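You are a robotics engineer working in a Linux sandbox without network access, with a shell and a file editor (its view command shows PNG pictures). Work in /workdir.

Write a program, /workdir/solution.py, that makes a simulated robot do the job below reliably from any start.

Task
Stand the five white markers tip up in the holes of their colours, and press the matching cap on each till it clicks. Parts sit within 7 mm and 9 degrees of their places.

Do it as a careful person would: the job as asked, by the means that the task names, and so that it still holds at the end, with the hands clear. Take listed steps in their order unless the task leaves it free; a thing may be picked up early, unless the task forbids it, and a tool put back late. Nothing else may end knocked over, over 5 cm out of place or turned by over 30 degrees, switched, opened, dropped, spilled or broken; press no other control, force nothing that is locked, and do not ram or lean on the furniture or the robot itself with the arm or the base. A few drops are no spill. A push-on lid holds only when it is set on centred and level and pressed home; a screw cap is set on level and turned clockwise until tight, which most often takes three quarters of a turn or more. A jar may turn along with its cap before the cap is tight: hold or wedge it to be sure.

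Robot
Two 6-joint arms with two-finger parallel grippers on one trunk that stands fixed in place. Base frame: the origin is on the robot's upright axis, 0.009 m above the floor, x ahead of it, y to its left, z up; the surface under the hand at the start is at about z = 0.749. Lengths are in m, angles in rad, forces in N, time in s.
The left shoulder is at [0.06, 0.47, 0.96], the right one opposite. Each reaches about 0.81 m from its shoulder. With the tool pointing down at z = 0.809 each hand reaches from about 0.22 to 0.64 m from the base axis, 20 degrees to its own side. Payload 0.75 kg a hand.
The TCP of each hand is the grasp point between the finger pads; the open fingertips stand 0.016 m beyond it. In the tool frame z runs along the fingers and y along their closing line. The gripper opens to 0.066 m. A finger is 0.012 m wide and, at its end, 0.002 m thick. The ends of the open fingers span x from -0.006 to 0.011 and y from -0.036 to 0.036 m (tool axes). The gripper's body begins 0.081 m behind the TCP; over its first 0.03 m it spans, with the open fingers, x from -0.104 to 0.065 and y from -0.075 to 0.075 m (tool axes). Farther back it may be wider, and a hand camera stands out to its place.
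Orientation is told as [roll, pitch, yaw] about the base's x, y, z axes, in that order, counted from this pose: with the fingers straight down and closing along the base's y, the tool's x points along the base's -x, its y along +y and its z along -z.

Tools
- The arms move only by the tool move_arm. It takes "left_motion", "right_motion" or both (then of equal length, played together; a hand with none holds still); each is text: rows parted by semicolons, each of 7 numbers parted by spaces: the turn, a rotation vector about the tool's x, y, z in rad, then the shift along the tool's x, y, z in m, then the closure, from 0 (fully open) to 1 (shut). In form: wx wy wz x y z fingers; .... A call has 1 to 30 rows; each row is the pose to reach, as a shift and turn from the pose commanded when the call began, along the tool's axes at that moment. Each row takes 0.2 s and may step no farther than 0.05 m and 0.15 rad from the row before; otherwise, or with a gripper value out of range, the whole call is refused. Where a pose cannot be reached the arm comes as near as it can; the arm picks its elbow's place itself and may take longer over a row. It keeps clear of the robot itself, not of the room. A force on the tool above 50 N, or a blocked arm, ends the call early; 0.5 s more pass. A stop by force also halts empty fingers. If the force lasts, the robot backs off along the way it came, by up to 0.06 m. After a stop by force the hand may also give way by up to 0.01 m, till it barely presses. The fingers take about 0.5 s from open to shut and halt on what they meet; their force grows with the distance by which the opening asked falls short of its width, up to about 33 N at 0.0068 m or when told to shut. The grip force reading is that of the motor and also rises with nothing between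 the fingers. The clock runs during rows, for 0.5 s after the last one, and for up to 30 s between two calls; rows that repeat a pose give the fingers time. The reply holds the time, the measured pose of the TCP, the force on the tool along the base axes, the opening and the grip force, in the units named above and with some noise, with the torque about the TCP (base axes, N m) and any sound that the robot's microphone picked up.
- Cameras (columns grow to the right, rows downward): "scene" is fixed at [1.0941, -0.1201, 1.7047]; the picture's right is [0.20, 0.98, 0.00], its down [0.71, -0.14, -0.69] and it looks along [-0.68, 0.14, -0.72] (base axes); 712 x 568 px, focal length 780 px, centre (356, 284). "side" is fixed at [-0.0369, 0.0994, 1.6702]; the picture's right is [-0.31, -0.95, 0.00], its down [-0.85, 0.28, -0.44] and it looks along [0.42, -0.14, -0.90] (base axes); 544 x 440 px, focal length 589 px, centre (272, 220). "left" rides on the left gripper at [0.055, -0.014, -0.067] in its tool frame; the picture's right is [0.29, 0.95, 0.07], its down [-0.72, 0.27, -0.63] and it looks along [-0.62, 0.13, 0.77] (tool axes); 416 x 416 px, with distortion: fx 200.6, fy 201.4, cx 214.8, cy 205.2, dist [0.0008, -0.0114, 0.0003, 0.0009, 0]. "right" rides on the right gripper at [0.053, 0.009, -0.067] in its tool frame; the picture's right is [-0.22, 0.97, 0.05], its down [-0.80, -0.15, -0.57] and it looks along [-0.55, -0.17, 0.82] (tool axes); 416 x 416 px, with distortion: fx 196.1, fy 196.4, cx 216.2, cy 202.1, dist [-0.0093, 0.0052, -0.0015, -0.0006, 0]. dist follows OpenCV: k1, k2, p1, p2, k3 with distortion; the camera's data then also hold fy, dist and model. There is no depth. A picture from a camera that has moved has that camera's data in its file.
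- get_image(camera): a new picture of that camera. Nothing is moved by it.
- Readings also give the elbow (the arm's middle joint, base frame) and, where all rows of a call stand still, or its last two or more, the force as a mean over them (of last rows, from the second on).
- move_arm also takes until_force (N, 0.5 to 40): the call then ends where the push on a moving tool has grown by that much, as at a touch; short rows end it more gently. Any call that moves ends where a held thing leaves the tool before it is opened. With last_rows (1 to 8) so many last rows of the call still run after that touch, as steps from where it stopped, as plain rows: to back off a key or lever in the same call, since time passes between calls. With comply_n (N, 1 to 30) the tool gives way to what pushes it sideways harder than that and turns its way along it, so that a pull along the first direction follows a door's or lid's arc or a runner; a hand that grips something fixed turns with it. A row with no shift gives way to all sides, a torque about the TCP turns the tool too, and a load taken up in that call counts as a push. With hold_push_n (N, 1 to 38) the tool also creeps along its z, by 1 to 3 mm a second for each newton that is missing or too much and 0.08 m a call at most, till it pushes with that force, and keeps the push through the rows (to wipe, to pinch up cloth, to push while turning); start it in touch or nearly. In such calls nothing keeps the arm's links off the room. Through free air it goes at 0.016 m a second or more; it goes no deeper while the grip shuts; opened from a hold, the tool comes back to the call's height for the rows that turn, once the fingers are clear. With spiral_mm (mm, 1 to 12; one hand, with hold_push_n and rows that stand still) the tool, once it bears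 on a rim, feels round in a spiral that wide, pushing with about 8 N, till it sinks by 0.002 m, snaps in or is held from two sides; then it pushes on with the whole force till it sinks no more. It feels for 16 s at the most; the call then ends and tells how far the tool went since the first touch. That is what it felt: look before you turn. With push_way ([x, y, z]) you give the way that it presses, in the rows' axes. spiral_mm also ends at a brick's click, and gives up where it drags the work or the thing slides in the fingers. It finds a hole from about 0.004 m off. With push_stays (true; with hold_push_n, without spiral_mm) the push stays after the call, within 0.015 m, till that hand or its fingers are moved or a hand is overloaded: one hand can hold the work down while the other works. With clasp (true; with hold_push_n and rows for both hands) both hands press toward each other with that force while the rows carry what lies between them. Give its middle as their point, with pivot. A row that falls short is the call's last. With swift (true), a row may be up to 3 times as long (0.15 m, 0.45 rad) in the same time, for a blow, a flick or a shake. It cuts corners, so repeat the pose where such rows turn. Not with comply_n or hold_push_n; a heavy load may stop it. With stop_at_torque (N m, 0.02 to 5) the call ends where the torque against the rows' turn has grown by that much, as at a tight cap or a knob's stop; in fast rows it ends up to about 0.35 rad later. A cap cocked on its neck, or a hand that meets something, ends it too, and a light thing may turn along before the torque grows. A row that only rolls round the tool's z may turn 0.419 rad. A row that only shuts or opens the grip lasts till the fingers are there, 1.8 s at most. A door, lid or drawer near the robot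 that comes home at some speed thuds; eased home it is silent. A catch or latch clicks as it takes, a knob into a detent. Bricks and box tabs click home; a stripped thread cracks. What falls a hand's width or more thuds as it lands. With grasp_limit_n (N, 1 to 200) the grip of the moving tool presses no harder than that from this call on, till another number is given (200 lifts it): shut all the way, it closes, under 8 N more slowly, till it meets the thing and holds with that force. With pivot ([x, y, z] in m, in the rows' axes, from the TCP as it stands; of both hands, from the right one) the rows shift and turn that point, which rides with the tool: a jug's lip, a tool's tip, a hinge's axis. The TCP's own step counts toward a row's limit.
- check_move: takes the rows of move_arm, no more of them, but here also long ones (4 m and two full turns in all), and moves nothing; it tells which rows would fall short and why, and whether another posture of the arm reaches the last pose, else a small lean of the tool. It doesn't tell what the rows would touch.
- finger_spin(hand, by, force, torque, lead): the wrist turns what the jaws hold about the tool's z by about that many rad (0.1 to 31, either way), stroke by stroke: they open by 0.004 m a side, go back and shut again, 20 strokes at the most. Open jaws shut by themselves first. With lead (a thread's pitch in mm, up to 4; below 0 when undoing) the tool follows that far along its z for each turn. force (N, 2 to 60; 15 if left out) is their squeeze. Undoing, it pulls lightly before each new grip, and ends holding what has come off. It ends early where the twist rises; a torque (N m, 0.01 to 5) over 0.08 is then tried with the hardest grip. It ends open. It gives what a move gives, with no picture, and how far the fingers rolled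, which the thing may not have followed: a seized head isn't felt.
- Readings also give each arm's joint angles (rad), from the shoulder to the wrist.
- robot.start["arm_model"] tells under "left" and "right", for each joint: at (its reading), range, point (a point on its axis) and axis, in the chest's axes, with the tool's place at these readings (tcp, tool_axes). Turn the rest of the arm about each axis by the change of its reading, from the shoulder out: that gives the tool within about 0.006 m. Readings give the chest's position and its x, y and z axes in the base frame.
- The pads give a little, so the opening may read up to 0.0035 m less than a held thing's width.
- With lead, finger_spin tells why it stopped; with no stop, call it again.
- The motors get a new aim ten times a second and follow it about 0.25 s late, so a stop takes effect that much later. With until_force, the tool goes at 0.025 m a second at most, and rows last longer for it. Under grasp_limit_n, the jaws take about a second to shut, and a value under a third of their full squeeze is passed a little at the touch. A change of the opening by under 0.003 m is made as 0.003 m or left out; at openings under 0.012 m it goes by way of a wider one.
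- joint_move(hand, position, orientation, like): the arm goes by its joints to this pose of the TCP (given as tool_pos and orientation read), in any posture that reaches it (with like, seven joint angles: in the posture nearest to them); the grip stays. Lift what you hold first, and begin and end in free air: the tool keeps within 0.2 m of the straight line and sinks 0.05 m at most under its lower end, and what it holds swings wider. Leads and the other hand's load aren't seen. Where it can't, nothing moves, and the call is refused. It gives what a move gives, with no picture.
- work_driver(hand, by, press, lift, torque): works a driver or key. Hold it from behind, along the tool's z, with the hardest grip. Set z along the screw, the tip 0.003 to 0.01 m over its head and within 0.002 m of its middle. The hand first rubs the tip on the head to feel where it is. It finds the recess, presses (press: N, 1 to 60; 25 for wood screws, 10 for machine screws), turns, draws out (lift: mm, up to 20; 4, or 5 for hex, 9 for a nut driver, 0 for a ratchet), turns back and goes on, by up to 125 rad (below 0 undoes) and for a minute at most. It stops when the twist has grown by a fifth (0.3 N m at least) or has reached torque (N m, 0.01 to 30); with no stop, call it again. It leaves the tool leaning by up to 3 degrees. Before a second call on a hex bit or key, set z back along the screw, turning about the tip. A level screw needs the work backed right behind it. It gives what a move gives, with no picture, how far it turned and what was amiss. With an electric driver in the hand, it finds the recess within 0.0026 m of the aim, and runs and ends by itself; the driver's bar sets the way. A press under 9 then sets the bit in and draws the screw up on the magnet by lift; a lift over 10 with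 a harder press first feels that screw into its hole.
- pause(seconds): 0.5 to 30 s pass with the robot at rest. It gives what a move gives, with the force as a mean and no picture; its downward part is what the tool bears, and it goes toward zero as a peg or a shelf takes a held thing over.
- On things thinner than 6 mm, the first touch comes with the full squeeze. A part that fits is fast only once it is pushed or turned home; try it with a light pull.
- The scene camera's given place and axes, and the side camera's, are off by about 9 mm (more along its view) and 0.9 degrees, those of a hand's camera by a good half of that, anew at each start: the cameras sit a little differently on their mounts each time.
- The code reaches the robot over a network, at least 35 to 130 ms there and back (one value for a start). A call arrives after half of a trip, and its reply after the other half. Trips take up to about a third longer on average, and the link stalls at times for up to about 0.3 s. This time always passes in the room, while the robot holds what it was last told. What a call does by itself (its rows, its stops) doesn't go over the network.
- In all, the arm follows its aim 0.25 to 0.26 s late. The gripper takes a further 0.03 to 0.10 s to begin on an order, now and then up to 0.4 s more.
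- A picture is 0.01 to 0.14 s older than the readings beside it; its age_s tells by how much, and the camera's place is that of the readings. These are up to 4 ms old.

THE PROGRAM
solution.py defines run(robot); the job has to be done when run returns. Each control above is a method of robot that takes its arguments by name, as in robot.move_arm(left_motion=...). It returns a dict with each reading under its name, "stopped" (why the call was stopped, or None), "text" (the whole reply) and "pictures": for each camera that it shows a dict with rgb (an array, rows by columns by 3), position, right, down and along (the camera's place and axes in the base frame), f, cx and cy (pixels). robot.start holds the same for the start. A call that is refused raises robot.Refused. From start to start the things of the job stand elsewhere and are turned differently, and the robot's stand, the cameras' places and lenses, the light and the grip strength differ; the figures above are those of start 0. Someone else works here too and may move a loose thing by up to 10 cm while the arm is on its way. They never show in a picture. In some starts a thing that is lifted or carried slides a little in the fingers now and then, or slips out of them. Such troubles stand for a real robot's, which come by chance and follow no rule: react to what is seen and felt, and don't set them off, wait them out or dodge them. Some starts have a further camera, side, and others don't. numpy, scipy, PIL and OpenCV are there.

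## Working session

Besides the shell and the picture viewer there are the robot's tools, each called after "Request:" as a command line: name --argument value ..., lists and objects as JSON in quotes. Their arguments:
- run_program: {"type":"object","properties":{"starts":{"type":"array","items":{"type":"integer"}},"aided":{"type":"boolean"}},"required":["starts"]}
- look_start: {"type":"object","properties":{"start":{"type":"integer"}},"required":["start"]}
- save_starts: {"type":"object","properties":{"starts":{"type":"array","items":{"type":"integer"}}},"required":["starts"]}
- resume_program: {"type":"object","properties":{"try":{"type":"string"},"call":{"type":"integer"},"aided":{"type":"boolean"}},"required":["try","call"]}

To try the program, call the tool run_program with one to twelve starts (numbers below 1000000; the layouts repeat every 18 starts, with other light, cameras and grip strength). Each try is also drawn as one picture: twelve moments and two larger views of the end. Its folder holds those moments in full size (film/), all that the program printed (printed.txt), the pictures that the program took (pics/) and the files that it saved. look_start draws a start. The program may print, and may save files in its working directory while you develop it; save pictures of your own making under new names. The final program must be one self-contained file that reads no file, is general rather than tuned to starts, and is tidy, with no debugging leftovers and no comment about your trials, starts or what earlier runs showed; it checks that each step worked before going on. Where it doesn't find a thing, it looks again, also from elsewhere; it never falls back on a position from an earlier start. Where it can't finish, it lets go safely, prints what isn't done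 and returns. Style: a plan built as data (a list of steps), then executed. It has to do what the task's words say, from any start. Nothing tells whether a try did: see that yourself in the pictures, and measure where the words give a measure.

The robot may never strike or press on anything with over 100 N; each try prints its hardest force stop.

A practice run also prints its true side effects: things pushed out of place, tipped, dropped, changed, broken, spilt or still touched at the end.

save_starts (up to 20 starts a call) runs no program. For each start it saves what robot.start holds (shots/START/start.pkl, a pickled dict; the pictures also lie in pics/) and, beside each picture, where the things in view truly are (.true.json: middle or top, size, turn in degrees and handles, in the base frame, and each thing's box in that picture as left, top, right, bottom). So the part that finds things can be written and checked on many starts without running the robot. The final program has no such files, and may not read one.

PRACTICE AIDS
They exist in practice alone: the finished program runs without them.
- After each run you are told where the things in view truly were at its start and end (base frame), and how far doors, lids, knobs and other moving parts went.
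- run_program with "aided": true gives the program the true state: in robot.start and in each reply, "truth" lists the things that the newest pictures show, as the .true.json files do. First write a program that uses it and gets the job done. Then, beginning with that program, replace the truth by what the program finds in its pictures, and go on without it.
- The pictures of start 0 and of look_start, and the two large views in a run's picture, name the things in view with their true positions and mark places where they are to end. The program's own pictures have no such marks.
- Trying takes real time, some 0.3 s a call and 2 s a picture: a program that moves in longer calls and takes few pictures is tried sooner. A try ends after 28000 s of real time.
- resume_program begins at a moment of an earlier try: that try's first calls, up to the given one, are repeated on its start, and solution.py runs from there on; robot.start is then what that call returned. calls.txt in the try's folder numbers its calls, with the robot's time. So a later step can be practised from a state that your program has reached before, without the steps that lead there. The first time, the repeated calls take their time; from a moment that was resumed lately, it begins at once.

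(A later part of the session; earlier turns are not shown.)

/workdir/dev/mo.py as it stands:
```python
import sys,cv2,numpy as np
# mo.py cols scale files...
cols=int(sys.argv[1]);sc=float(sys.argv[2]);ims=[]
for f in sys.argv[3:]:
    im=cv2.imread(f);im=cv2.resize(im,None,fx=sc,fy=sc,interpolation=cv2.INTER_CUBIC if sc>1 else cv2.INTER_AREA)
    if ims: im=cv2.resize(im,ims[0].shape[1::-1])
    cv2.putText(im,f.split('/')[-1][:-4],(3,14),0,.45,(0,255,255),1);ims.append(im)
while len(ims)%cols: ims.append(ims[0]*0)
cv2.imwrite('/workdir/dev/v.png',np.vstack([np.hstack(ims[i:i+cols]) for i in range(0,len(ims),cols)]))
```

```bash
cd /workdir; for d in $(ls -d runs/* | tail -2); do echo $d; grep -E "FAILED|probe|down|over |covered" $d/trace.txt | cut -c1-150; done; grep press runs/010_start0/trace.txt | head -40| cut -c1-170
```

```text
runs/010_start0
117 probe [0. 0. 0.] [ 1.2  0.1 -6. ] [-1.8  2.3  1.4]
118 down [ -0.4   0.  -34.4] [-1.2  3.3  2.2]
128 FAILED the orange marker is no longer where it was
154 probe [0. 0. 0.] [ 0.3  0.2 -5.1] [-0.3  0.8  1.4]
155 down [  1.2   2.2 -29.5] [-2.8 -8.5  2.3]
178 probe [0. 0. 0.] [-0.1 -0.7 -7.5] [-3.1  4.2  3. ]
179 down [ -0.4  -1.6 -34.5] [-2.9  4.4  3.6]
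207 probe [0. 0. 0.] [ 0.7 -0.4 -1.9] [-4.7  7.2  5.8]
216 probe [-1.5  0.   0. ] [-1.4  0.3 -7.6] [-1.7  3.6  1.9]
217 down [ -2.    0.  -34.8] [-1.2  3.9  2.5]
247 probe [0. 0. 0.] [2.9 3.2 0.1] [-1.7 -3.   3.6]
256 probe [-1.5  0.   0. ] [-0.8  0.7 -6.9] [0.5 0.7 1.5]
257 down [ -0.5   0.6 -33. ] [-1.1 -3.7  2.7]
291 over [ 1.8  1.  10.2] [0.3 0.6 4.2]
294 covered [1 1 1 1 1 1 1 1 1 1 1 1 1 1 1 1 1 1 1 1]
337 over [-0.6 -1.   9.4] [-1.1  0.7  3. ]
340 covered [2 2 2 2 2 2 2 2 2 2 2 2 2 2 2 2 2 2 2 2]
384 over [-0.1  0.2  7.5] [-1.3 -6.4  1.7]
387 covered [3 3 3 3 3 3 3 3 3 3 3 3 3 3 3 3 3 3 3 3]
429 over [ 0.2 -1.9 10.1] [-1.6  4.4  4.8]
436 covered [4 4 4 4 4 4 4 4 4 4 4 4 4 4 4 4 4 4 4 4]
479 over [-0.9 -0.3  9.4] [-1.8  1.6  3.1]
487 covered [5 5 5 5 5 5 5 5 5 5 5 5 5 5 5 5 5 5 5 5]
runs/010_start13
97 FAILED no arm can take the red marker to its hole
98 FAILED no arm can take the red marker to its hole
99 FAILED no arm can take the red marker to its hole
127 probe [0. 0. 0.] [ 0.3 -0.8 -1.6] [-7.5 -5.5 13. ]
136 probe [-1.5  0.   0. ] [-1.5 -3.3 -0.4] [-2.6 -4.1 17.5]
145 probe [1.5 0.  0. ] [ 1.4 -0.4 -1.1] [-8.7 -6.9 13.2]
155 probe [0.  1.5 0. ] [-0.2  1.8 -6.8] [ 0.3 -0.9  1.6]
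156 down [ -1.7  -0.8 -34.4] [-2.9 -0.4  2.9]
186 FAILED the green marker is no longer where it was
230 probe [0. 0. 0.] [ 0.5  0.7 -8.7] [-1.8  0.   1.2]
231 down [ -1.4  -0.5 -35.2] [-3.  -0.2  2.3]
236 FAILED no arm can take the blue marker to its hole
237 FAILED no arm can take the blue marker to its hole
238 FAILED no arm can take the blue marker to its hole
260 probe [0. 0. 0.] [-0.7 -0.  -6.1] [1.6 1.4 2.4]
261 down [ -0.7   1.2 -32.8] [-1.2 -4.1  2.3]
265 FAILED the red marker does not stand
265 FAILED the red marker does not stand
265 FAILED the red marker does not stand
289 over [ 0.3 -0.8  8.8] [0.6 0.3 3.3]
292 covered [2 2 2 2 0 0 0 0 0 0 0 2 2 2 2 2 2 2 2 2]
300 covered [2 2 2 2 0 0 0 0 0 0 0 2 2 2 2 2 2 2 2 2]
304 covered [2 2 2 2 2 2 2 2 2 2 2 2 2 2 2 2 2 2 2 2]
346 over [ 0.5 -2.1 10.3] [ 0.1 -0.1  8.7]
349 covered [3 3 3 3 3 3 3 3 3 3 3 3 3 3 3 3 3 3 3 3]
368 FAILED the blue marker does not stand
368 FAILED the blue marker does not stand
368 FAILED the blue marker does not stand
395 over [-1.1  1.7  9.4] [0.3 0.8 6.5]
398 covered [5 5 5 5 5 5 5 5 5 5 5 5 5 5 5 5 5 5 5 5]
296 press 4 [ 0.4 -0.2 -1.3] [-0.2  0.7  7.3] [ 0.  0. -0.  0. -0.  0.] ['heard: snap']
297 press 8 [ 0.2 -0.3 -1.5] [-0.8  2.1 14.2] [ 0.4 -2.   0.3 -4.4 -3.5  2.4] []
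298 press 12 [ 0.1 -0.4 -1.6] [-0.4  0.8 17. ] [ 1.2 -4.2  0.3 -9.5 -7.5  4.2] []
299 press 16 [ 0.1 -0.5 -1.6] [-0.1 -0.6 21.6] [  2.2  -6.3   0.2 -14.6 -11.5   6.6] []
300 press 20 [ 0.  -0.4 -1.7] [-0.4  1.2 24.8] [  2.9  -7.9   0.8 -17.4 -14.    6.6] []
301 press 24 [ 0.2 -0.4 -1.8] [ 0.9  0.4 28.9] [  3.7  -9.5   1.3 -19.6 -16.9   6.8] []
302 press 28 [ 0.3 -0.4 -1.8] [ 0.2 -1.5 32.6] [  4.3 -11.2   2.1 -22.  -19.7   6.9] []
303 press 32 [ 0.4 -0.2 -1.8] [ 0.9 -1.5 35. ] [  4.6 -12.8   2.7 -25.1 -21.9   6.8] []
304 press 36 [ 0.6  0.1 -1.8] [ 1.2 -0.2 39.1] [  4.9 -14.6   3.  -28.9 -24.7   9.1] []
305 press 40 [ 1.1  0.2 -1.8] [ 2.  -4.8 43.9] [  4.6 -15.9   3.5 -31.1 -26.7   7.2] []
342 press 4 [ 0.5 -0.8 -0.2] [ 0.8 -0.8  6. ] [ 0. -0.  0. -0. -0.  0.] []
343 press 8 [ 0.3 -0.8 -1. ] [ 0.4  0.1 11.4] [ 0.1 -1.9  1.2 -4.1 -1.2  0. ] ['heard: snap']
344 press 12 [ 0.3 -0.9 -1.1] [ 1.3 -2.7 16.1] [ 0.6 -3.9  2.6 -7.2 -3.1  1.7] []
345 press 16 [ 0.1 -0.5 -1.2] [ 0.4 -1.5 18.3] [  1.1  -5.9   3.7 -11.5  -5.    3.7] []
346 press 20 [-0.1 -0.4 -1.3] [ 0.7 -2.1 23.8] [  1.9  -7.6   4.6 -13.6  -7.8   6.2] []
347 press 24 [ 0.1 -0.2 -1.4] [ 0.3 -2.8 27.1] [  2.8  -9.1   5.1 -15.8 -10.7   9.1] []
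348 press 28 [-0.1 -0.2 -1.5] [ 1.3 -4.6 30.7] [  3.7 -10.9   5.7 -18.4 -14.2  12.5] []
349 press 32 [-0.  -0.2 -1.6] [ 1.3 -5.5 35.5] [  4.3 -12.    5.5 -21.4 -16.6  14.8] []
350 press 36 [ 0.  -0.3 -1.6] [ 1.3 -3.2 38.1] [  4.9 -13.1   5.6 -23.5 -18.5  16.4] []
351 press 40 [ 0.1 -0.2 -1.7] [ 1.3 -6.6 40.4] [  5.4 -14.2   5.9 -26.1 -20.2  16.7] []
389 press 4 [ 0.2  0.6 -0.1] [-1.5 -3.7  4.7] [ 0. -0.  0.  0.  0. -0.] []
390 press 8 [-0.4  0.7 -1.2] [-1.5 -3.3  8.7] [ 0.3 -0.5 -0.9  4.9  1.3 -5.1] ['heard: snap']
391 press 12 [-0.3  0.8 -1.2] [-1.5 -3.8 13.1] [-0.8 -2.8  1.1  8.3 -1.8 -5.1] []
392 press 16 [-0.2  0.7 -1.2] [ 0.  -0.1 16. ] [-2.  -6.2  4.9 10.7 -6.  -3.5] []
393 press 20 [ 0.   0.6 -1.2] [ 0.  -0.2 19.6] [ -3.   -9.3   8.5  13.  -10.   -2.5] []
394 press 24 [ 0.4  0.3 -1.1] [ 1.3  5.3 23.2] [ -3.7 -12.2  11.9  15.2 -13.5  -2.2] []
395 press 28 [ 0.6  0.3 -1.1] [-0.9 -2.4 29.5] [ -3.6 -14.   14.   16.8 -15.   -2.1] []
396 press 32 [ 0.5  0.3 -1.1] [ 1.4  0.8 32. ] [ -3.1 -15.1  14.2  21.1 -14.6  -2.2] []
397 press 36 [ 0.6  0.1 -1. ] [ 1.1  3.9 33.6] [ -2.6 -16.1  14.2  25.4 -14.3  -2.4] []
398 press 40 [ 0.7  0.  -1. ] [ 1.9  3.8 39. ] [ -2.  -16.6  13.6  29.8 -13.6  -3.6] []
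438 press 4 [ 0.5 -0.5 -0.2] [-1.7  3.6  6.9] [ 0. -0.  0. -0.  0.  0.] []
439 press 8 [ 0.6 -0.9 -1.2] [ 0.   1.2 10.1] [-0.1 -1.6  2.4 -0.5 -1.   0.5] ['heard: snap']
440 press 12 [ 0.6 -1.3 -1.4] [-0.3 -1.4 13.1] [-0.2 -3.9  4.8 -3.7 -1.9  2.3] []
441 press 16 [ 0.5 -1.4 -1.5] [ 0.  -1.4 17.3] [-0.  -6.7  7.3 -8.6 -3.1  2.8] []
442 press 20 [ 0.5 -1.2 -1.6] [ 0.4 -3.2 21.8] [  0.1  -9.1   9.2 -14.3  -3.4   2.4] []
443 press 24 [ 0.1 -0.2 -1.5] [ 0.5  0.5 25. ] [ -0.2 -10.5   9.8 -19.8  -1.9   1.2] []
444 press 28 [ 0.2 -0.1 -1.5] [ 0.4 -2.7 30.1] [  0.  -11.5   9.6 -23.6  -3.    1. ] []
445 press 32 [ 0.1 -0.1 -1.6] [ 0.8 -3.3 34. ] [  0.4 -13.2  10.7 -25.9  -5.6   0.8] []
446 press 36 [ 0.3  0.  -1.6] [ 1.1 -3.4 37.1] [  0.6 -14.3  10.8 -28.9  -7.5   1.9] []
447 press 40 [ 0.3  0.2 -1.7] [ 1.4 -3.3 41.4] [  0.7 -15.4  10.7 -32.2  -9.1   3.2] []
```

```bash
cd /workdir
grep -E "^(12[3-9]|13[0-9]|19[0-9]|20[0-9]|23[0-9]|24[0-9]) " runs/010_start0/trace.txt | cut -c1-200; echo; awk '$1>=95 && $1<=236' runs/010_start13/trace.txt | cut -c1-200; rm -f dev/v.png; python dev/mo.py 3 0.6 runs/010_start0/d0128*.jpg runs/010_start13/d0186*.jpg runs/010_start13/d012[0-5]*.jpg
```

```text
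123 stand [ 0.6 -0.3 -0. ] [0.91]
123 plan orange marker 0.317 right (0.052, 0.42, 0, 0, 0.024) [0.92, 0.84, 0.71, 0.32, 0.29, 0.25] None
128 take orange marker [-0.  0.  0.] 0.000
128 FAILED the orange marker is no longer where it was
129 stand [ 0. -0. -0.] [0.89]
133 stand [0.1 0.  0. ] [0.89, 0.88]
133 identify orange marker [0.58, 0.52]
135 identify orange marker [0.74, 0.49]
135 plan orange marker 0.316 right (0.052, 0.42, 0, 0, 0.024) [0.92, 0.84, 0.71, 0.32, 0.29, 0.25] None
137 take orange marker [-0.6  0.2  0.1] 0.903
139 take orange marker [-0.1  0.1 -0.3] 0.915
192 gripped 0.014 [-2.1  1.6  2. ] [ 0.4 -0.1 11.7] [48.5 -0.1 33.8] [-52.1   0.  -23.9]
194 load 0.014 [ 49.9   0.4  33.6 -23.8] [ 50.2   0.2  32.7 -23.1] [ 49.9   0.4  33.6 -23.8] [0.91, 0.91] []
198 stand [ 0.1 -0.   0.1] [0.87, 0.53]
198 hole [ 0.1 -0.4  0.1] 0.828
198 load 0.014 [ 50.    0.1  33.5 -23.8] [ 50.    0.   33.2 -23.7] [ 50.1   0.   33.2 -23.6] [0.86, 0.88] [0.8, 0.14]
200 load 0.014 [ 50.   -0.   33.2 -23.6] [ 50.2  -0.1  32.8 -23.4] [ 50.   -0.   33.2 -23.6] [0.83, 0.83] []
207 probe [0. 0. 0.] [ 0.7 -0.4 -1.9] [-4.7  7.2  5.8]
209 load 0.014 [ 50.1  -0.   33.1 -23.6] [ 51.1  -0.4  30.8 -22.1] [ 50.1  -0.   33.1 -23.6] [0.82, 0.78] []
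231 gripped 0.014 [0.4 1.  0.4] [ 1.7 -0.8 11.5] [49.9 -1.1 33.3] [-52.2   0.3 -23.6]
233 load 0.014 [ 50.2   0.1  33.5 -23.6] [ 50.3   0.2  33.3 -23.3] [ 50.2   0.1  33.5 -23.6] [0.87, 0.88] []
238 stand [0.1 0.  0. ] [0.82, 0.77]
238 hole [-0.2  0.  -0.4] 0.767
238 load 0.014 [ 50.3  -0.   33.4 -23.5] [ 50.3   0.   33.2 -23.3] [ 50.3  -0.   33.3 -23.4] [0.84, 0.87] [0.76, 0.37]
240 load 0.014 [ 50.3  -0.1  33.3 -23.4] [ 51.3   0.4  30.8 -21.6] [ 50.3  -0.1  33.3 -23.4] [0.75, 0.72] []
247 probe [0. 0. 0.] [2.9 3.2 0.1] [-1.7 -3.   3.6]
249 load 0.014 [ 50.4  -0.1  33.2 -23.4] [ 50.6   0.1  32.5 -22.8] [ 50.4  -0.1  33.2 -23.4] [0.74, 0.78] []

96 plan blue cap 0.996 right (0.019, 0.42, 0, 0, 0.024) [-0.7, -0.59, -0.51, 1.0, 0.85, 0.51] None
96 plan purple cap 0.996 right (0.019, 0.42, 0, 0, 0.024) [0.2, 0.12, 0.09, 1.0, 0.79, 0.46] None
97 stand [-0.  -0.1 -0. ] [0.96]
97 plan red marker -0.716 right (0.052, 0.42, -0.1, 0, 0.024) [-0.7, -0.59, -0.51, 0.99, 0.84, 0.72] None
97 FAILED no arm can take the red marker to its hole
98 stand [-0.  0. -0.] [0.97]
98 plan red marker -0.716 right (0.052, 0.42, -0.1, 0, 0.024) [-0.7, -0.59, -0.51, 0.99, 0.84, 0.72] None
98 FAILED no arm can take the red marker to its hole
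99 stand [-0. -0. -0.] [0.96]
99 plan red marker -0.716 right (0.052, 0.42, -0.1, 0, 0.024) [-0.7, -0.59, -0.51, 0.99, 0.84, 0.72] None
99 FAILED no arm can take the red marker to its hole
100 stand [ 0. -0.  0.] [0.96]
100 plan orange marker 0.635 right (0.052, 0.42, 0, 0, 0.024) [-0.7, -0.59, -0.51, 0.63, 0.6, 0.51] None
104 take orange marker [ 0.6  0.3 -0.2] 0.807
106 take orange marker [-0.4 -0.2 -0.2] 0.873
110 gripped 0.013 [-3.1 -3.6  0.5] [ 1.2  1.  10.8] [47.1  0.9 31.7] [-52.2   0.1 -23.7]
112 load 0.013 [ 47.4  -0.1  31.7 -23.7] [ 47.5  -0.   31.4 -23.3] [ 47.4  -0.1  31.7 -23.7] [0.85, 0.87] []
117 stand [-0.  0. -0.] [0.89, 1.0]
117 hole [ 0.4 -0.7  0.3] 0.893
117 load 0.013 [ 47.4   0.   31.7 -23.7] [ 47.3   0.1  32.  -24.1] [ 47.3   0.   31.8 -23.8] [0.72, 0.74] [0.48, 0.28]
120 load 0.013 [ 47.2   0.1  31.9 -23.8] [ 47.1   0.1  32.4 -24.5] [ 47.2   0.1  31.9 -23.8] [0.73, 0.71] []
127 probe [0. 0. 0.] [ 0.3 -0.8 -1.6] [-7.5 -5.5 13. ]
129 load 0.013 [ 47.4   0.1  31.8 -23.8] [ 48.7   0.4  28.9 -21.5] [ 47.4   0.1  31.8 -23.8] [0.66, 0.61] []
136 probe [-1.5  0.   0. ] [-1.5 -3.3 -0.4] [-2.6 -4.1 17.5]
138 load 0.013 [ 47.4   0.1  31.7 -23.8] [ 48.2   0.3  29.9 -22.2] [ 47.4   0.1  31.7 -23.8] [0.69, 0.65] []
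145 probe [1.5 0.  0. ] [ 1.4 -0.4 -1.1] [-8.7 -6.9 13.2]
148 load 0.013 [ 47.3   0.1  31.8 -23.8] [ 47.2   0.1  32.1 -24.2] [ 47.3   0.1  31.8 -23.8] [0.72, 0.71] []
155 probe [0.  1.5 0. ] [-0.2  1.8 -6.8] [ 0.3 -0.9  1.6]
156 down [ -1.7  -0.8 -34.4] [-2.9 -0.4  2.9]
160 lean [ -0.2  -0.1 -36.7] [-0.4 -1.8 57.3] [0.83]
161 stand [-0.  0. -0.] [0.89]
161 plan green marker -0.511 right (0.052, 0.42, -0.1, 0, 0.024) [-0.7, -0.59, -0.51, 0.63, 0.6, 0.51] ('left', (0.058, 0, 0, 0, 0.024), array([303.8,  81.2, 771.4]))
164 take green marker [-0.2 -0.3  0.5] 0.906
167 take green marker [ 0.2  0.1 -0.1] 0.914
171 gripped 0.013 [ 0.2 -0.4  0.2] [ 1.8 -0.3  9.8] [58.  -0.3 10.2] [-57.3  -0.   -0.4]
173 load 0.013 [57.9 -0.2 10.1 -0.4] [57.9 -0.2 10.  -0.4] [57.9 -0.2 10.1 -0.4] [0.95, 0.95] []
179 plan green marker 0.635 right (0.052, 0.42, 0, 0, 0.024) [-0.7, -0.59, -0.51, 0.63, 0.6, 0.51] None
183 take green marker [-0.3  0.  -0.7] 0.837
186 take green marker [-0. -0.  0.] 0.000
186 FAILED the green marker is no longer where it was
188 stand [-0.  0.  0.] [0.89]
191 stand [0. 0. 0.] [0.89, 0.95]
191 identify green marker [0.63, 0]
193 identify green marker [0.73, 0.47]
193 plan green marker -0.075 right (0.052, 0.42, 0.1, 0, 0.024) [-0.7, -0.59, -0.51, 0.63, 0.6, 0.51] ('left', (0.058, 0, 0, 0, 0.024), array([286.4,  81.2, 771.4]))
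195 take green marker [ 0.1 -0.2  0.5] 0.916
197 take green marker [ 0.1 -0.  -0.5] 0.914
199 gripped 0.013 [-1.5  2.6  4.9] [ 1.8  0.  10.2] [58.   0.1 10.7] [-57.3  -0.1  -0.6]
201 load 0.013 [57.9  0.1 10.6 -0.6] [58.   0.  10.1 -0.3] [57.9  0.1 10.6 -0.6] [0.95, 0.95] []
207 plan green marker 0.635 right (0.052, 0.42, 0, 0, 0.024) [-0.7, -0.59, -0.51, 0.63, 0.6, 0.51] None
211 take green marker [ 0.  -0.2 -0.8] 0.852
215 take green marker [-0.4 -0.2 -0. ] 0.861
218 gripped 0.013 [-2.2 -4.3  1.2] [ 1.7 -1.6 11.1] [47.6 -1.9 31.8] [-52.2   0.4 -23.5]
220 load 0.013 [ 47.6  -0.1  31.8 -23.6] [ 47.6  -0.1  31.8 -23.7] [ 47.6  -0.1  31.8 -23.6] [0.71, 0.72] []
225 stand [ 0. -0.  0.] [0.84, 0.95]
225 hole [ 0.1 -0.5  0. ] 0.902
225 load 0.013 [ 47.7   0.   31.7 -23.6] [ 47.7   0.1  31.7 -24.1] [ 47.6   0.   31.9 -24. ] [0.6, 0.63] [0.53, 0.36]
228 load 0.013 [ 47.6   0.2  31.8 -24. ] [ 48.7   0.6  29.5 -22.5] [ 47.6   0.2  31.8 -24. ] [0.57, 0.58] []
230 probe [0. 0. 0.] [ 0.5  0.7 -8.7] [-1.8  0.   1.2]
231 down [ -1.4  -0.5 -35.2] [-3.  -0.2  2.3]
235 lean [ -0.1  -0.1 -36.5] [-0.3 -1.5 57.3] [0.89]
236 stand [-0.  0.  0.] [0.8]
236 plan blue marker -1 left (0.052, 0.42, 0, 0, 0.024) [-0.7, -0.59, -0.51, 0.63, 0.6, 0.51] None
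236 FAILED no arm can take the blue marker to its hole
```

View /workdir/dev/v.png

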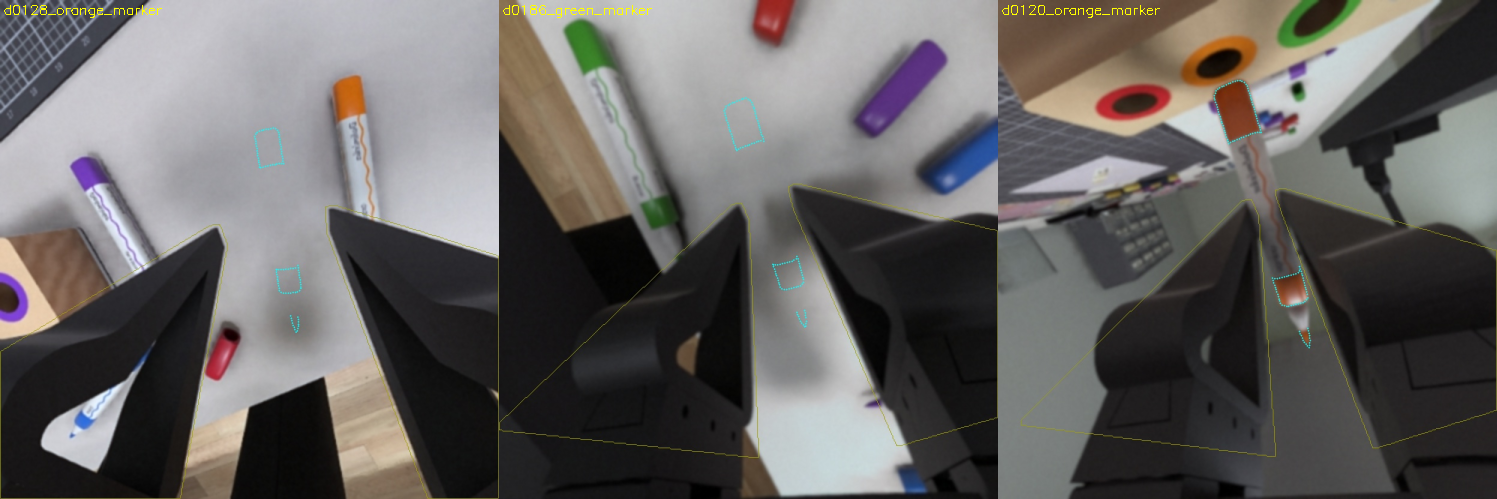

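```bash
cd /workdir && wc -l src/*.py dev/*.py && cat dev/build.py dev/m1.py dev/rec.py
```

```text
    81 src/a_geometry.py
    67 src/b_things.py
   210 src/c_vision.py
    78 src/d_find.py
   165 src/e_arm.py
    67 src/f_hand.py
   121 src/g_world.py
   116 src/h_plan.py
   120 src/i_holds.py
   167 src/j_survey.py
   259 src/k_handle.py
     6 dev/build.py
    87 dev/calib.py
    34 dev/col.py
     4 dev/ed.py
    56 dev/fing.py
    41 dev/fing2.py
    21 dev/fr.py
    29 dev/fr2.py
    25 dev/fr3.py
    15 dev/fr4.py
    16 dev/fr5.py
    27 dev/kerr.py
    32 dev/kerr2.py
    30 dev/kin0.py
    13 dev/kp.py
    13 dev/m1.py
     4 dev/m_survey.py
     9 dev/mo.py
    10 dev/mont.py
    19 dev/pl.py
    41 dev/pnp.py
    35 dev/rec.py
    42 dev/replay.py
  1471 dev/sol.py
    11 dev/summ.py
    25 dev/t_cal.py
    30 dev/t_false.py
    25 dev/t_find.py
     9 dev/t_k.py
    20 dev/t_mouth.py
     8 dev/t_plan.py
    14 dev/t_taper.py
    61 dev/vis0.py
    16 dev/z.py
  3750 total
import glob,sys
s='\n\n'.join(open(f).read() for f in sorted(glob.glob('/workdir/src/*.py')))
open('/workdir/dev/sol.py','w').write(s)
if len(sys.argv)>1:
    if sys.argv[1]!='final': s+=''.join('\n\n'+open('/workdir/dev/'+f+'.py').read() for f in sys.argv[1:])
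    open('/workdir/solution.py','w').write(s)
def run(robot):
    _LOG['r'] = Recorder(robot)
    w = World(_LOG['r'])
    survey(w)
    cv2.imwrite('bare.png', w.bare * np.uint8(255))
    for f in (lambda w, c: lay_ready(w, w.caps[c], COLOURS), stand_marker, put_cap_on):
        for c in COLOURS:
            for k in range(3):
                try: f(w, c); break
                except StepFailed as e:
                    trace('FAILED', e); recover(w)
    for a in w.arms: park(w, a)
    w.overview()
import pickle as _pk, time as _time


class Recorder:
    def __init__(s, robot):
        s.r = robot; s.start = robot.start; s.Refused = robot.Refused
        s.f = open('rec.pkl', 'wb'); _pk.dump(robot.start, s.f); s.n = 0; s.last = robot.start

    def __getattr__(s, name):
        def call(**kw):
            rep = getattr(s.r, name)(**kw); s.n += 1
            lean = dict(rep); lean['pictures'] = {c: {k: v for k, v in p.items() if k != 'rgb'} for c, p in rep.get('pictures', {}).items()}
            _pk.dump((name, kw, lean), s.f); s.f.flush()
            if 'time' in rep: s.last = rep
            return rep
        return call


np.set_printoptions(precision=1, suppress=True, linewidth=250, legacy='1.25')
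_LOG = {}


def trace(*a):
    if 'f' not in _LOG: _LOG['f'] = open('trace.txt', 'w')
    print(getattr(_LOG.get('r'), 'n', ''), *[f'{v:.3f}' if isinstance(v, float) else ([round(float(x), 2) if isinstance(x, float) else x for x in v] if isinstance(v, list) else v) for v in a], file=_LOG['f'], flush=True)


def draw(picture, thing, pose, world):
    im = cv2.resize(np.clip(picture.rgb[..., ::-1] * 190, 0, 255).astype(np.uint8), None, fx=2, fy=2)
    for c in cv2.findContours(picture.hidden, cv2.RETR_LIST, cv2.CHAIN_APPROX_SIMPLE)[0]: cv2.polylines(im, [c * 2], True, (0, 160, 160))
    for patch, _ in thing.patches:
        b = picture.outline(carry(pose, patch.points * world.scale), patch)
        if b is not None:
            for u in picture.project(b[0]): cv2.circle(im, tuple(int(round(v * 2 + .5)) for v in u), 1, (255, 255, 0), -1)
    cv2.imwrite(f"d{getattr(_LOG.get('r'), 'n', 0):04d}_{thing.name.replace(' ', '_')}.jpg", im)
```

```bash
cd /workdir && cat src/a_geometry.py src/b_things.py src/k_handle.py
```

```text
"""Stand five markers tip up in the holes of their colours and press their caps on.

The arms first look over the table, which locates the parts and calibrates joints, cameras and
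fingertips. Each part is then taken with a tilted hand, its lower end toward the hand camera, so
that the camera sees both the part and its goal while the part is brought in.

Poses are 4 x 4 matrices in the base frame. A part's origin is at the end that is to point down
(a marker's butt, a cap's mouth) and its z runs along it. A twist is (turn, shift).
"""
import copy
import itertools
from collections import namedtuple

import cv2
import numpy as np
from scipy.spatial import ConvexHull
from scipy.spatial.transform import Rotation

X, Y, Z = np.eye(3)


class StepFailed(Exception):
    """A step did not have the effect that it should have."""


# ---------------------------------------------------------------- geometry

def rot(turn):
    return cv2.Rodrigues(np.asarray(turn, float))[0]


def frame(axes=np.eye(3), at=(0, 0, 0)):
    pose = np.eye(4)
    pose[:3, :3], pose[:3, 3] = axes, at
    return pose


def inverse(pose):
    return frame(pose[:3, :3].T, -pose[:3, 3] @ pose[:3, :3])


def carry(pose, points):
    return np.asarray(points) @ pose[:3, :3].T + pose[:3, 3]


def shifted(pose, shift):
    return frame(pose[:3, :3], pose[:3, 3] + shift)


def from_twist(twist):
    return frame(rot(twist[:3]), twist[3:])


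def to_twist(pose):
    return np.r_[Rotation.from_matrix(pose[:3, :3]).as_rotvec(), pose[:3, 3]]


def norm(vectors):
    return np.linalg.norm(vectors, axis=-1)


def unit(vectors):
    return vectors / np.maximum(norm(vectors), 1e-12)[..., None]


def heading(vector):
    return np.arctan2(vector[1], vector[0])


def angle_between(a, b):
    return np.arccos(np.clip(unit(a) @ unit(b), -1, 1))


def distance_to_segment(points, a, b):
    along = np.clip((points - a) @ (b - a) / ((b - a) @ (b - a)), 0, 1)
    return norm(points - a - along[..., None] * (b - a))


def distance_to_box(points, low, high):
    outside = np.maximum(low - points, points - high)
    return norm(np.maximum(outside, 0)) + np.minimum(outside.max(-1), 0)
# ---------------------------------------------------------------- the things of the job

Paint = namedtuple('Paint', 'hue lowest_hue highest_hue least_saturation')
PAINTS = {
    'red': Paint(0, -25, 14, 0.42),
    'orange': Paint(27, 14, 48, 0.50),
    'green': Paint(112, 80, 160, 0.27),
    'blue': Paint(218, 195, 240, 0.33),
    'purple': Paint(272, 246, 305, 0.27),
}
COLOURS = tuple(PAINTS)

# Nominal sizes. The survey measures the factor by which the real ones differ.
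LENGTH = {'marker': 0.1265, 'cap': 0.0342}
HALF_WIDTH = 0.0074
SHOULDER = 0.0961
BUTT_MIDDLE, BAND_MIDDLE = 0.0097, 0.0883
HOLE_PITCH = 0.0385
HOLE_DEPTH = 0.0386
STAND_SIZE = np.array([0.205, 0.058, 0.0458])

RIM = 32
Patch = namedtuple('Patch', 'points ends hollow')


def rim(height, radius, squareness=2.0):
    """Points round a circle or a rounded square, given in millimetres."""
    angles = np.arange(RIM) * 2 * np.pi / RIM
    c, s = np.cos(angles), np.sin(angles)
    reach = radius / (abs(c) ** squareness + abs(s) ** squareness) ** (1 / squareness)
    return np.c_[reach * c, reach * s, np.full(RIM, height)] / 1000


def solid(profile, squareness, *ends):
    """A convex coloured piece. An end is free, flush with a white piece or at a step to one."""
    return Patch(np.vstack([rim(z, r, squareness) for z, r in profile]), ends, False)


BUTT = solid([(0, 5.7), (1.5, 6.8), (19.3, 6.95)], 3.8, 'free', 'flush')
BAND = solid([(80.5, 6.9), (95.1, 6.9), (96.1, 6.1)], 3.8, 'flush', 'step')
NIB = solid([(114.4, 2.45), (121.5, 1.85), (126.5, 0.3)], 2.0, 'step', 'free')
CAP = solid([(0, 7.05), (20, 7.12), (28, 7.0), (33, 6.2), (34.2, 4.8)], 3.2, 'free', 'free')
RING = (Patch(rim(0, 15.15), (), False), Patch(rim(0, 9.6), (), True))


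class Part:
    """A marker or a cap. Its state is 'lost', 'lying', 'held', 'placed' or, of a cap, 'home'."""

    def __init__(self, kind, colour):
        self.kind, self.colour = kind, colour
        self.name = f'{colour} {kind}'
        self.pose, self.state = None, 'lost'
        self.patches = [(patch, colour) for patch in ((BUTT, BAND, NIB) if kind == 'marker' else (CAP,))]
        self.landmarks = np.outer([BUTT_MIDDLE, BAND_MIDDLE] if kind == 'marker' else [LENGTH[kind] / 2], Z)


class Stand:
    """The block with the holes. Its origin is in the middle of its top, its x along the row."""

    kind = name = 'stand'

    def __init__(self, order):
        self.pose, self.order = None, order
        self.holes = {colour: (i - 2) * HOLE_PITCH * X for i, colour in enumerate(order)}
        self.patches = [(ring._replace(points=ring.points + at), colour)
                        for colour, at in self.holes.items() for ring in RING]
        self.landmarks = np.array(list(self.holes.values()))
# ---------------------------------------------------------------- handling a part

SLID = (0.01, 0.3, 0.01, 0.005, 0.0005, 0.003)
KEPT = (0.004, 0.003, 0.004, 0.002, 0.0003, 0.0002)
THINNEST_GRIP = 0.008


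def between_pads(grasp):
    """The pose into which closing fingers push a part that lies across them."""
    axis = unit(grasp[:3, 2] * (1, 0, 1))
    return frame(np.c_[np.cross(Y, axis), Y, axis], grasp[:3, 3] * (1, 0, 1))


def take(world, part, arm, hold):
    """Pick up a lying part, looking at it again from above and from close by."""
    make_way_for(world, arm)
    arm.opening = hold.opening + 0.02
    travel(world, arm, arm.joints_for(shifted(pick_pose(world, part.pose, hold), HOVER * Z)))
    for rise, tolerance in ((0.018, 0.002), (0.001, 0.0012)):
        picture = world.look(arm.side)
        pose = refit(world, part, part.pose, [picture], (12, 8, 4, 2, 2))
        trace('take', part.name, (pose[:3, 3] - part.pose[:3, 3]) * 1e3, match(part.patches, pose, world.scale, picture))
        draw(picture, part, pose, world)
        if not confirming(world, part, pose, [picture]):
            part.state = 'lost'
            raise StepFailed(f'the {part.name} is no longer where it was')
        part.pose, arm.opening = pose, hold.opening
        if part.kind == 'cap' and mouth_evidence(world, part, [picture]) < -4:
            part.pose = reversed_cap(world, pose)
            raise StepFailed(f'the {part.name} lies the other way round')
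        arm.settle(shifted(pick_pose(world, pose, hold), rise * Z), tolerance)
    arm.set_fingers(0)
    if arm.width < THINNEST_GRIP:
        part.state = 'lost'
        raise StepFailed(f'the fingers missed the {part.name}')
    grasp = inverse(arm.tool) @ part.pose
    trace('gripped', arm.width, arm.force, carry(grasp, hold.at * world.scale * Z) * 1e3, grasp[:3, 3] * 1e3, grasp[:3, 2] * 57.3)
    arm.load, arm.hold, part.state = part, hold, 'held'
    arm.grasp = grasp if hold.opening == ENDWISE else between_pads(grasp)
    arm.glide(shifted(arm.tool, HOVER * Z), STEADY)
    check_load(world, arm, [world.look(arm.side)])


def check_load(world, arm, pictures):
    """See that the part is still held, and how it sits in the fingers. The hand's picture comes first."""
    part = arm.load
    views = [seen_from(picture, inverse(arm.tool) @ picture.pose) for picture in pictures]
    pinch = frame(at=carry(arm.grasp, arm.hold.at * Z))
    kept, slid = (fit_pose(part.patches, arm.grasp, world.scale, views[:1], pinch, spread, reaches)
                  for spread, reaches in ((KEPT, (4, 2, 2)), (SLID, (24, 16, 12, 8, 4, 2, 2))))
    matches = [match(part.patches, grasp, world.scale, views[0]) or 0 for grasp in (kept, slid)]
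    grasp = kept if matches[0] > matches[1] - 0.08 else slid
    if views[1:]:
        grasp = fit_pose(part.patches, grasp, world.scale, views, pinch, np.multiply(SLID, 0.2), (3, 2, 2))
    trace('load', arm.width, *[np.r_[g[:3, 3] * 1e3, g[2, 2] * 57.3] for g in (kept, slid, grasp)], matches, [match(part.patches, grasp, world.scale, v) for v in views[1:]])
    draw(views[0], part, grasp, world)
    if arm.width < THINNEST_GRIP or max(matches) < 0.45:
        raise StepFailed(f'the {part.name} has slipped')
    arm.grasp = grasp


def let_go(arm, opening, state):
    arm.set_fingers(opening)
    arm.load.state, arm.load = state, None


def lay_down(world, arm, pose):
    """Lay the held part on the table, at about this pose."""
    part, tool = arm.load, pick_pose(world, pose, arm.hold._replace(roll=0))
    balls = spine(world, part, tool @ arm.grasp)
    tool = shifted(tool, max(0, world.table - (balls[:, 2] - balls[:, 3]).min()) * Z)
    travel(world, arm, arm.joints_for(shifted(tool, HOVER / 2 * Z)))
    arm.settle(shifted(tool, 0.005 * Z), 0.002)
    arm.glide(tool)
    part.pose = world.resting(part, arm.tool @ arm.grasp)
    let_go(arm, arm.hold.opening, 'lying' if arm.width > THINNEST_GRIP else 'lost')
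    arm.glide(shifted(tool, HOVER * Z), STEADY)


def lay_ready(world, part, standing=()):
    """See to it that a part lies where an arm can take it to its hole. Returns that arm and hold."""
    options = working_options(world, part)
    for last_try in (False, False, True):
        if part.state == 'lost':
            search(world, part)
        balls = obstacles(world, [part], standing)
        worth, arm, hold = best_pick(world, options, part.pose, balls)
        move = None if worth > 0.35 or last_try else plan_relocation(world, part, options, balls, max(0, 1.5 * worth))
        trace('plan', part.name, worth, arm.side, tuple(hold), list(options.values()), move and (move[0].side, tuple(move[1]), move[2][:3, 3] * 1e3))
        if move is None:
            break
        arm, hold, pose = move
        take(world, part, arm, hold)
        lay_down(world, arm, pose)
    if worth <= 0:
        raise StepFailed(f'no arm can take the {part.name} to its hole')
    return arm, hold


def bring(world, part, height):
    """Fetch a part and hold it upright, a little back from that height over its hole.

    Returns the arm, the yaw of its approach, and the hole as that arm has to aim at it.
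    """
    check_stand(world, [world.look(world.fixed[0])])
    arm, hold = lay_ready(world, part)
    take(world, part, arm, hold)
    worth, yaw = best_approach(world, arm, part, arm.grasp)
    if worth < -0.5:
        raise StepFailed(f'the {part.name} sits badly in the fingers')
    expected = world.hole(part.colour)
    travel(world, arm, arm.joints_for(drawn_back(upright_pose(arm.grasp, expected + height * Z, yaw), STAND_OFF)))
    picture, others = world.look(arm.side), world.overview()
    check_stand(world, others)
    hole = world.hole(part.colour)
    if norm(hole - expected) > 0.01:
        raise StepFailed('the stand has been moved')
    return arm, yaw, picture, others


def hole_seen(world, colour, picture):
    """Where a hole is by a hand's own picture, which makes up for what the calibration leaves."""
    stand = world.stand
    pose = fit_pose(stand.patches, stand.pose, world.scale, [picture], frame(at=world.hole(colour)),
                    (0.005, 0.005, 0.02, 0.004, 0.004, 0.002), (8, 4, 2, 2))
    hole = carry(pose, stand.holes[colour] * world.scale)
    trace('hole', (hole - world.hole(colour)) * 1e3, match(stand.patches, pose, world.scale, picture))
    if (match(stand.patches, pose, world.scale, picture) or 0) < 0.4:
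        raise StepFailed(f'the {colour} hole is not where it was')
    return hole


def standing_pose(world, marker, pictures):
    """How a marker stands in its hole by these pictures; None if they do not show it there."""
    pose = frame(marker.pose[:3, :3], world.hole(marker.colour) - HOLE_DEPTH * world.scale * Z)
    pose = fit_pose(marker.patches[1:], pose, world.scale, pictures, pose,
                    (0.05, 0.05, 0.3, 0.001, 0.001, 0.003), (20, 12, 8, 4, 2, 2))
    matches = [match(marker.patches[1:], pose, world.scale, picture) or 0 for picture in pictures]
    trace('lean', (pose[:3, 3] - world.hole(marker.colour)) * 1e3, pose[:3, 2] * 57.3, matches)
    draw(pictures[0], marker, pose, world)
    return pose if matches[0] > 0.5 and angle_between(pose[:3, 2], Z) < 0.17 else None


# ---------------------------------------------------------------- the steps of the job

PROBES = np.array([(0, 0, 0), (-1.5, 0, 0), (1.5, 0, 0), (0, 1.5, 0), (0, -1.5, 0), (-3, 0, 0), (3, 0, 0)]) / 1000


def stand_marker(world, colour):
    marker = world.markers[colour]
    arm, yaw, picture, others = bring(world, marker, 0.01)
    hole = hole_seen(world, colour, picture)
    check_load(world, arm, [picture] + [seen_from(other, shifted(other.pose, hole - world.hole(colour))) for other in others])
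    for probe in PROBES:
        spot = hole + rot(yaw * Z) @ probe
        arm.settle(upright_pose(arm.grasp, spot + 0.008 * Z, yaw), 0.002)
        check_load(world, arm, [world.look(arm.side)])
        arm.settle(upright_pose(arm.grasp, spot + 0.0025 * Z, yaw), 0.0008)
        arm.glide(upright_pose(arm.grasp, spot - 0.007 * Z, yaw), CREEPING)
        depth = hole[2] - (arm.tool @ arm.grasp)[2, 3]
        trace('probe', probe * 1e3, ((arm.tool @ arm.grasp)[:3, 3] - hole) @ rot(yaw * Z) * 1e3, arm.force)
        if depth > 0.004:
            break
    else:
        raise StepFailed(f'the {marker.name} does not go into its hole')
    balls = obstacles(world)
    tools = [upright_pose(arm.grasp, spot - depth * Z, yaw) for depth in np.linspace(0.034, 0.020, 8)]
    arm.glide(next((tool for tool in tools if ease(world, arm, [tool], balls, LOOSE) > 0.2), tools[-1]))
    marker.pose = arm.tool @ arm.grasp
    trace('down', (marker.pose[:3, 3] - hole) * 1e3, arm.force)
    if hole[2] - marker.pose[2, 3] < 0.015:
        arm.glide(upright_pose(arm.grasp, spot + 0.01 * Z, yaw))
        raise StepFailed(f'the {marker.name} jams in its hole')
    let_go(arm, LOOSE, 'placed')
    arm.glide(drawn_back(arm.tool, STAND_OFF), STEADY)
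    arm.set_fingers(ENDWISE)
    if standing_pose(world, marker, [world.look(arm.side)]) is None:
        marker.state = 'lost'
        raise StepFailed(f'the {marker.name} does not stand in its hole')


def put_cap_on(world, colour):
    cap, marker = world.caps[colour], world.markers[colour]
    if marker.state != 'placed':
        raise StepFailed(f'the {marker.name} does not stand')
    length = LENGTH['marker'] * world.scale
    arm, yaw, picture, others = bring(world, cap, length - HOLE_DEPTH + 0.01)
    check_load(world, arm, [picture])
    pictures = [picture]
    for height in (length + 0.008, length):
        pose = standing_pose(world, marker, pictures)
        if pose is None:
            raise StepFailed(f'the {marker.name} was not seen in its hole')
        arm.settle(upright_pose(arm.grasp, carry(pose, height * Z), yaw, pose[:3, 2]), 0.001)
        if height > length:
            pictures.append(world.look(arm.side))
            check_load(world, arm, pictures[-1:])
    arm.glide(upright_pose(arm.grasp, carry(pose, (SHOULDER * world.scale + 0.007) * Z), yaw, pose[:3, 2]), CREEPING)
    reached = carry(inverse(pose), (arm.tool @ arm.grasp)[:3, 3]) - SHOULDER * world.scale * Z
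    trace('over', reached * 1e3, arm.force)
    if reached[2] > 0.017:
        arm.glide(shifted(arm.tool, 0.025 * Z))
        raise StepFailed(f'the {cap.name} does not go over the tip')
    marker.pose = pose
    let_go(arm, LOOSE, 'placed')
    seat = carry(pose, SHOULDER * world.scale * Z)
    for k in range(3):
        arm.settle(upright_pose(arm.grasp, seat + 0.002 * Z, yaw), 0.001)
        picture = world.look(arm.side)
        trace('covered', sample(picture.labels, picture.project(seat + np.outer(np.arange(-4, 16) / 1000, Z) + 0.007 * unit((picture.eye - seat) * (1, 1, 0)))))
        covered = sample(picture.labels, picture.project(seat + np.outer(np.arange(5, 9) / 1000, Z) + 0.007 * unit((picture.eye - seat) * (1, 1, 0)))).all()
        arm.set_fingers(0)
        if covered:
            break
        arm.set_fingers(LOOSE)
    start, correction = arm.tool, np.zeros(6)
    arm.way = np.sign(arm.joints_for(shifted(start, -0.005 * Z)) - arm.joints).astype(int)
    for force in range(4, HARDEST_PRESS + 1, 4):
        goal = arm.joints_for(shifted(start, (arm.tool[2, 3] - start[2, 3]) * Z))
        correction += 0.6 * (goal - arm.joints)
        reply = arm.play([goal - arm.sag(goal) + arm.way * FRICTION + arm.give(goal, -force * Z) + correction])
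        extra = [l for l in reply['text'].split('\n') if not l.startswith(('left', 'right', 'time', 'chest'))]
        trace('press', force, (arm.tool[:3, 3] - start[:3, 3]) * 1e3, arm.force, correction * 1e3, extra)
        if 'click' in reply['text'] or norm(arm.force) > HARDEST_PRESS:
            break
    world.look(arm.side)
    arm.glide(arm.tool)
    arm.glide(shifted(arm.tool, 0.008 * Z))
    world.look(arm.side)
    arm.glide(shifted(start, 0.0 * Z))
    arm.set_fingers(LOOSE)
    arm.glide(drawn_back(arm.tool, STAND_OFF), STEADY)
    world.look(arm.side)


def withdraw(world, arm):
    """Back out of a tight spot by the freest straight way."""
    balls, tool = obstacles(world), arm.tool
    if headroom(world, arm, arm.joints, balls) > 0.012:
        return
    ways = [unit(up * Z - back * tool[:3, 2]) for up, back in ((1, 0), (0, 1), (1, 1))]

    def freedom(way):
        postures = [arm.joints_for(shifted(tool, distance * way)) for distance in (0.01, 0.025, 0.05)]
        return sum(headroom(world, arm, joints, balls) + min(0, arm.room(joints)) for joints in postures)

    arm.glide(shifted(tool, 0.05 * max(ways, key=freedom)))


def recover(world):
    """After a failed step: get the hands free, and lay back what they still hold."""
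    for arm in world.arms:
        if arm.load and arm.width < THINNEST_GRIP:
            let_go(arm, NARROW, 'lost')
        if not arm.load and arm.opening < LOOSE:
            arm.set_fingers(max(LOOSE, arm.width + 0.006))
        withdraw(world, arm)
        if arm.load:
            lay_down(world, arm, arm.load.pose)
```

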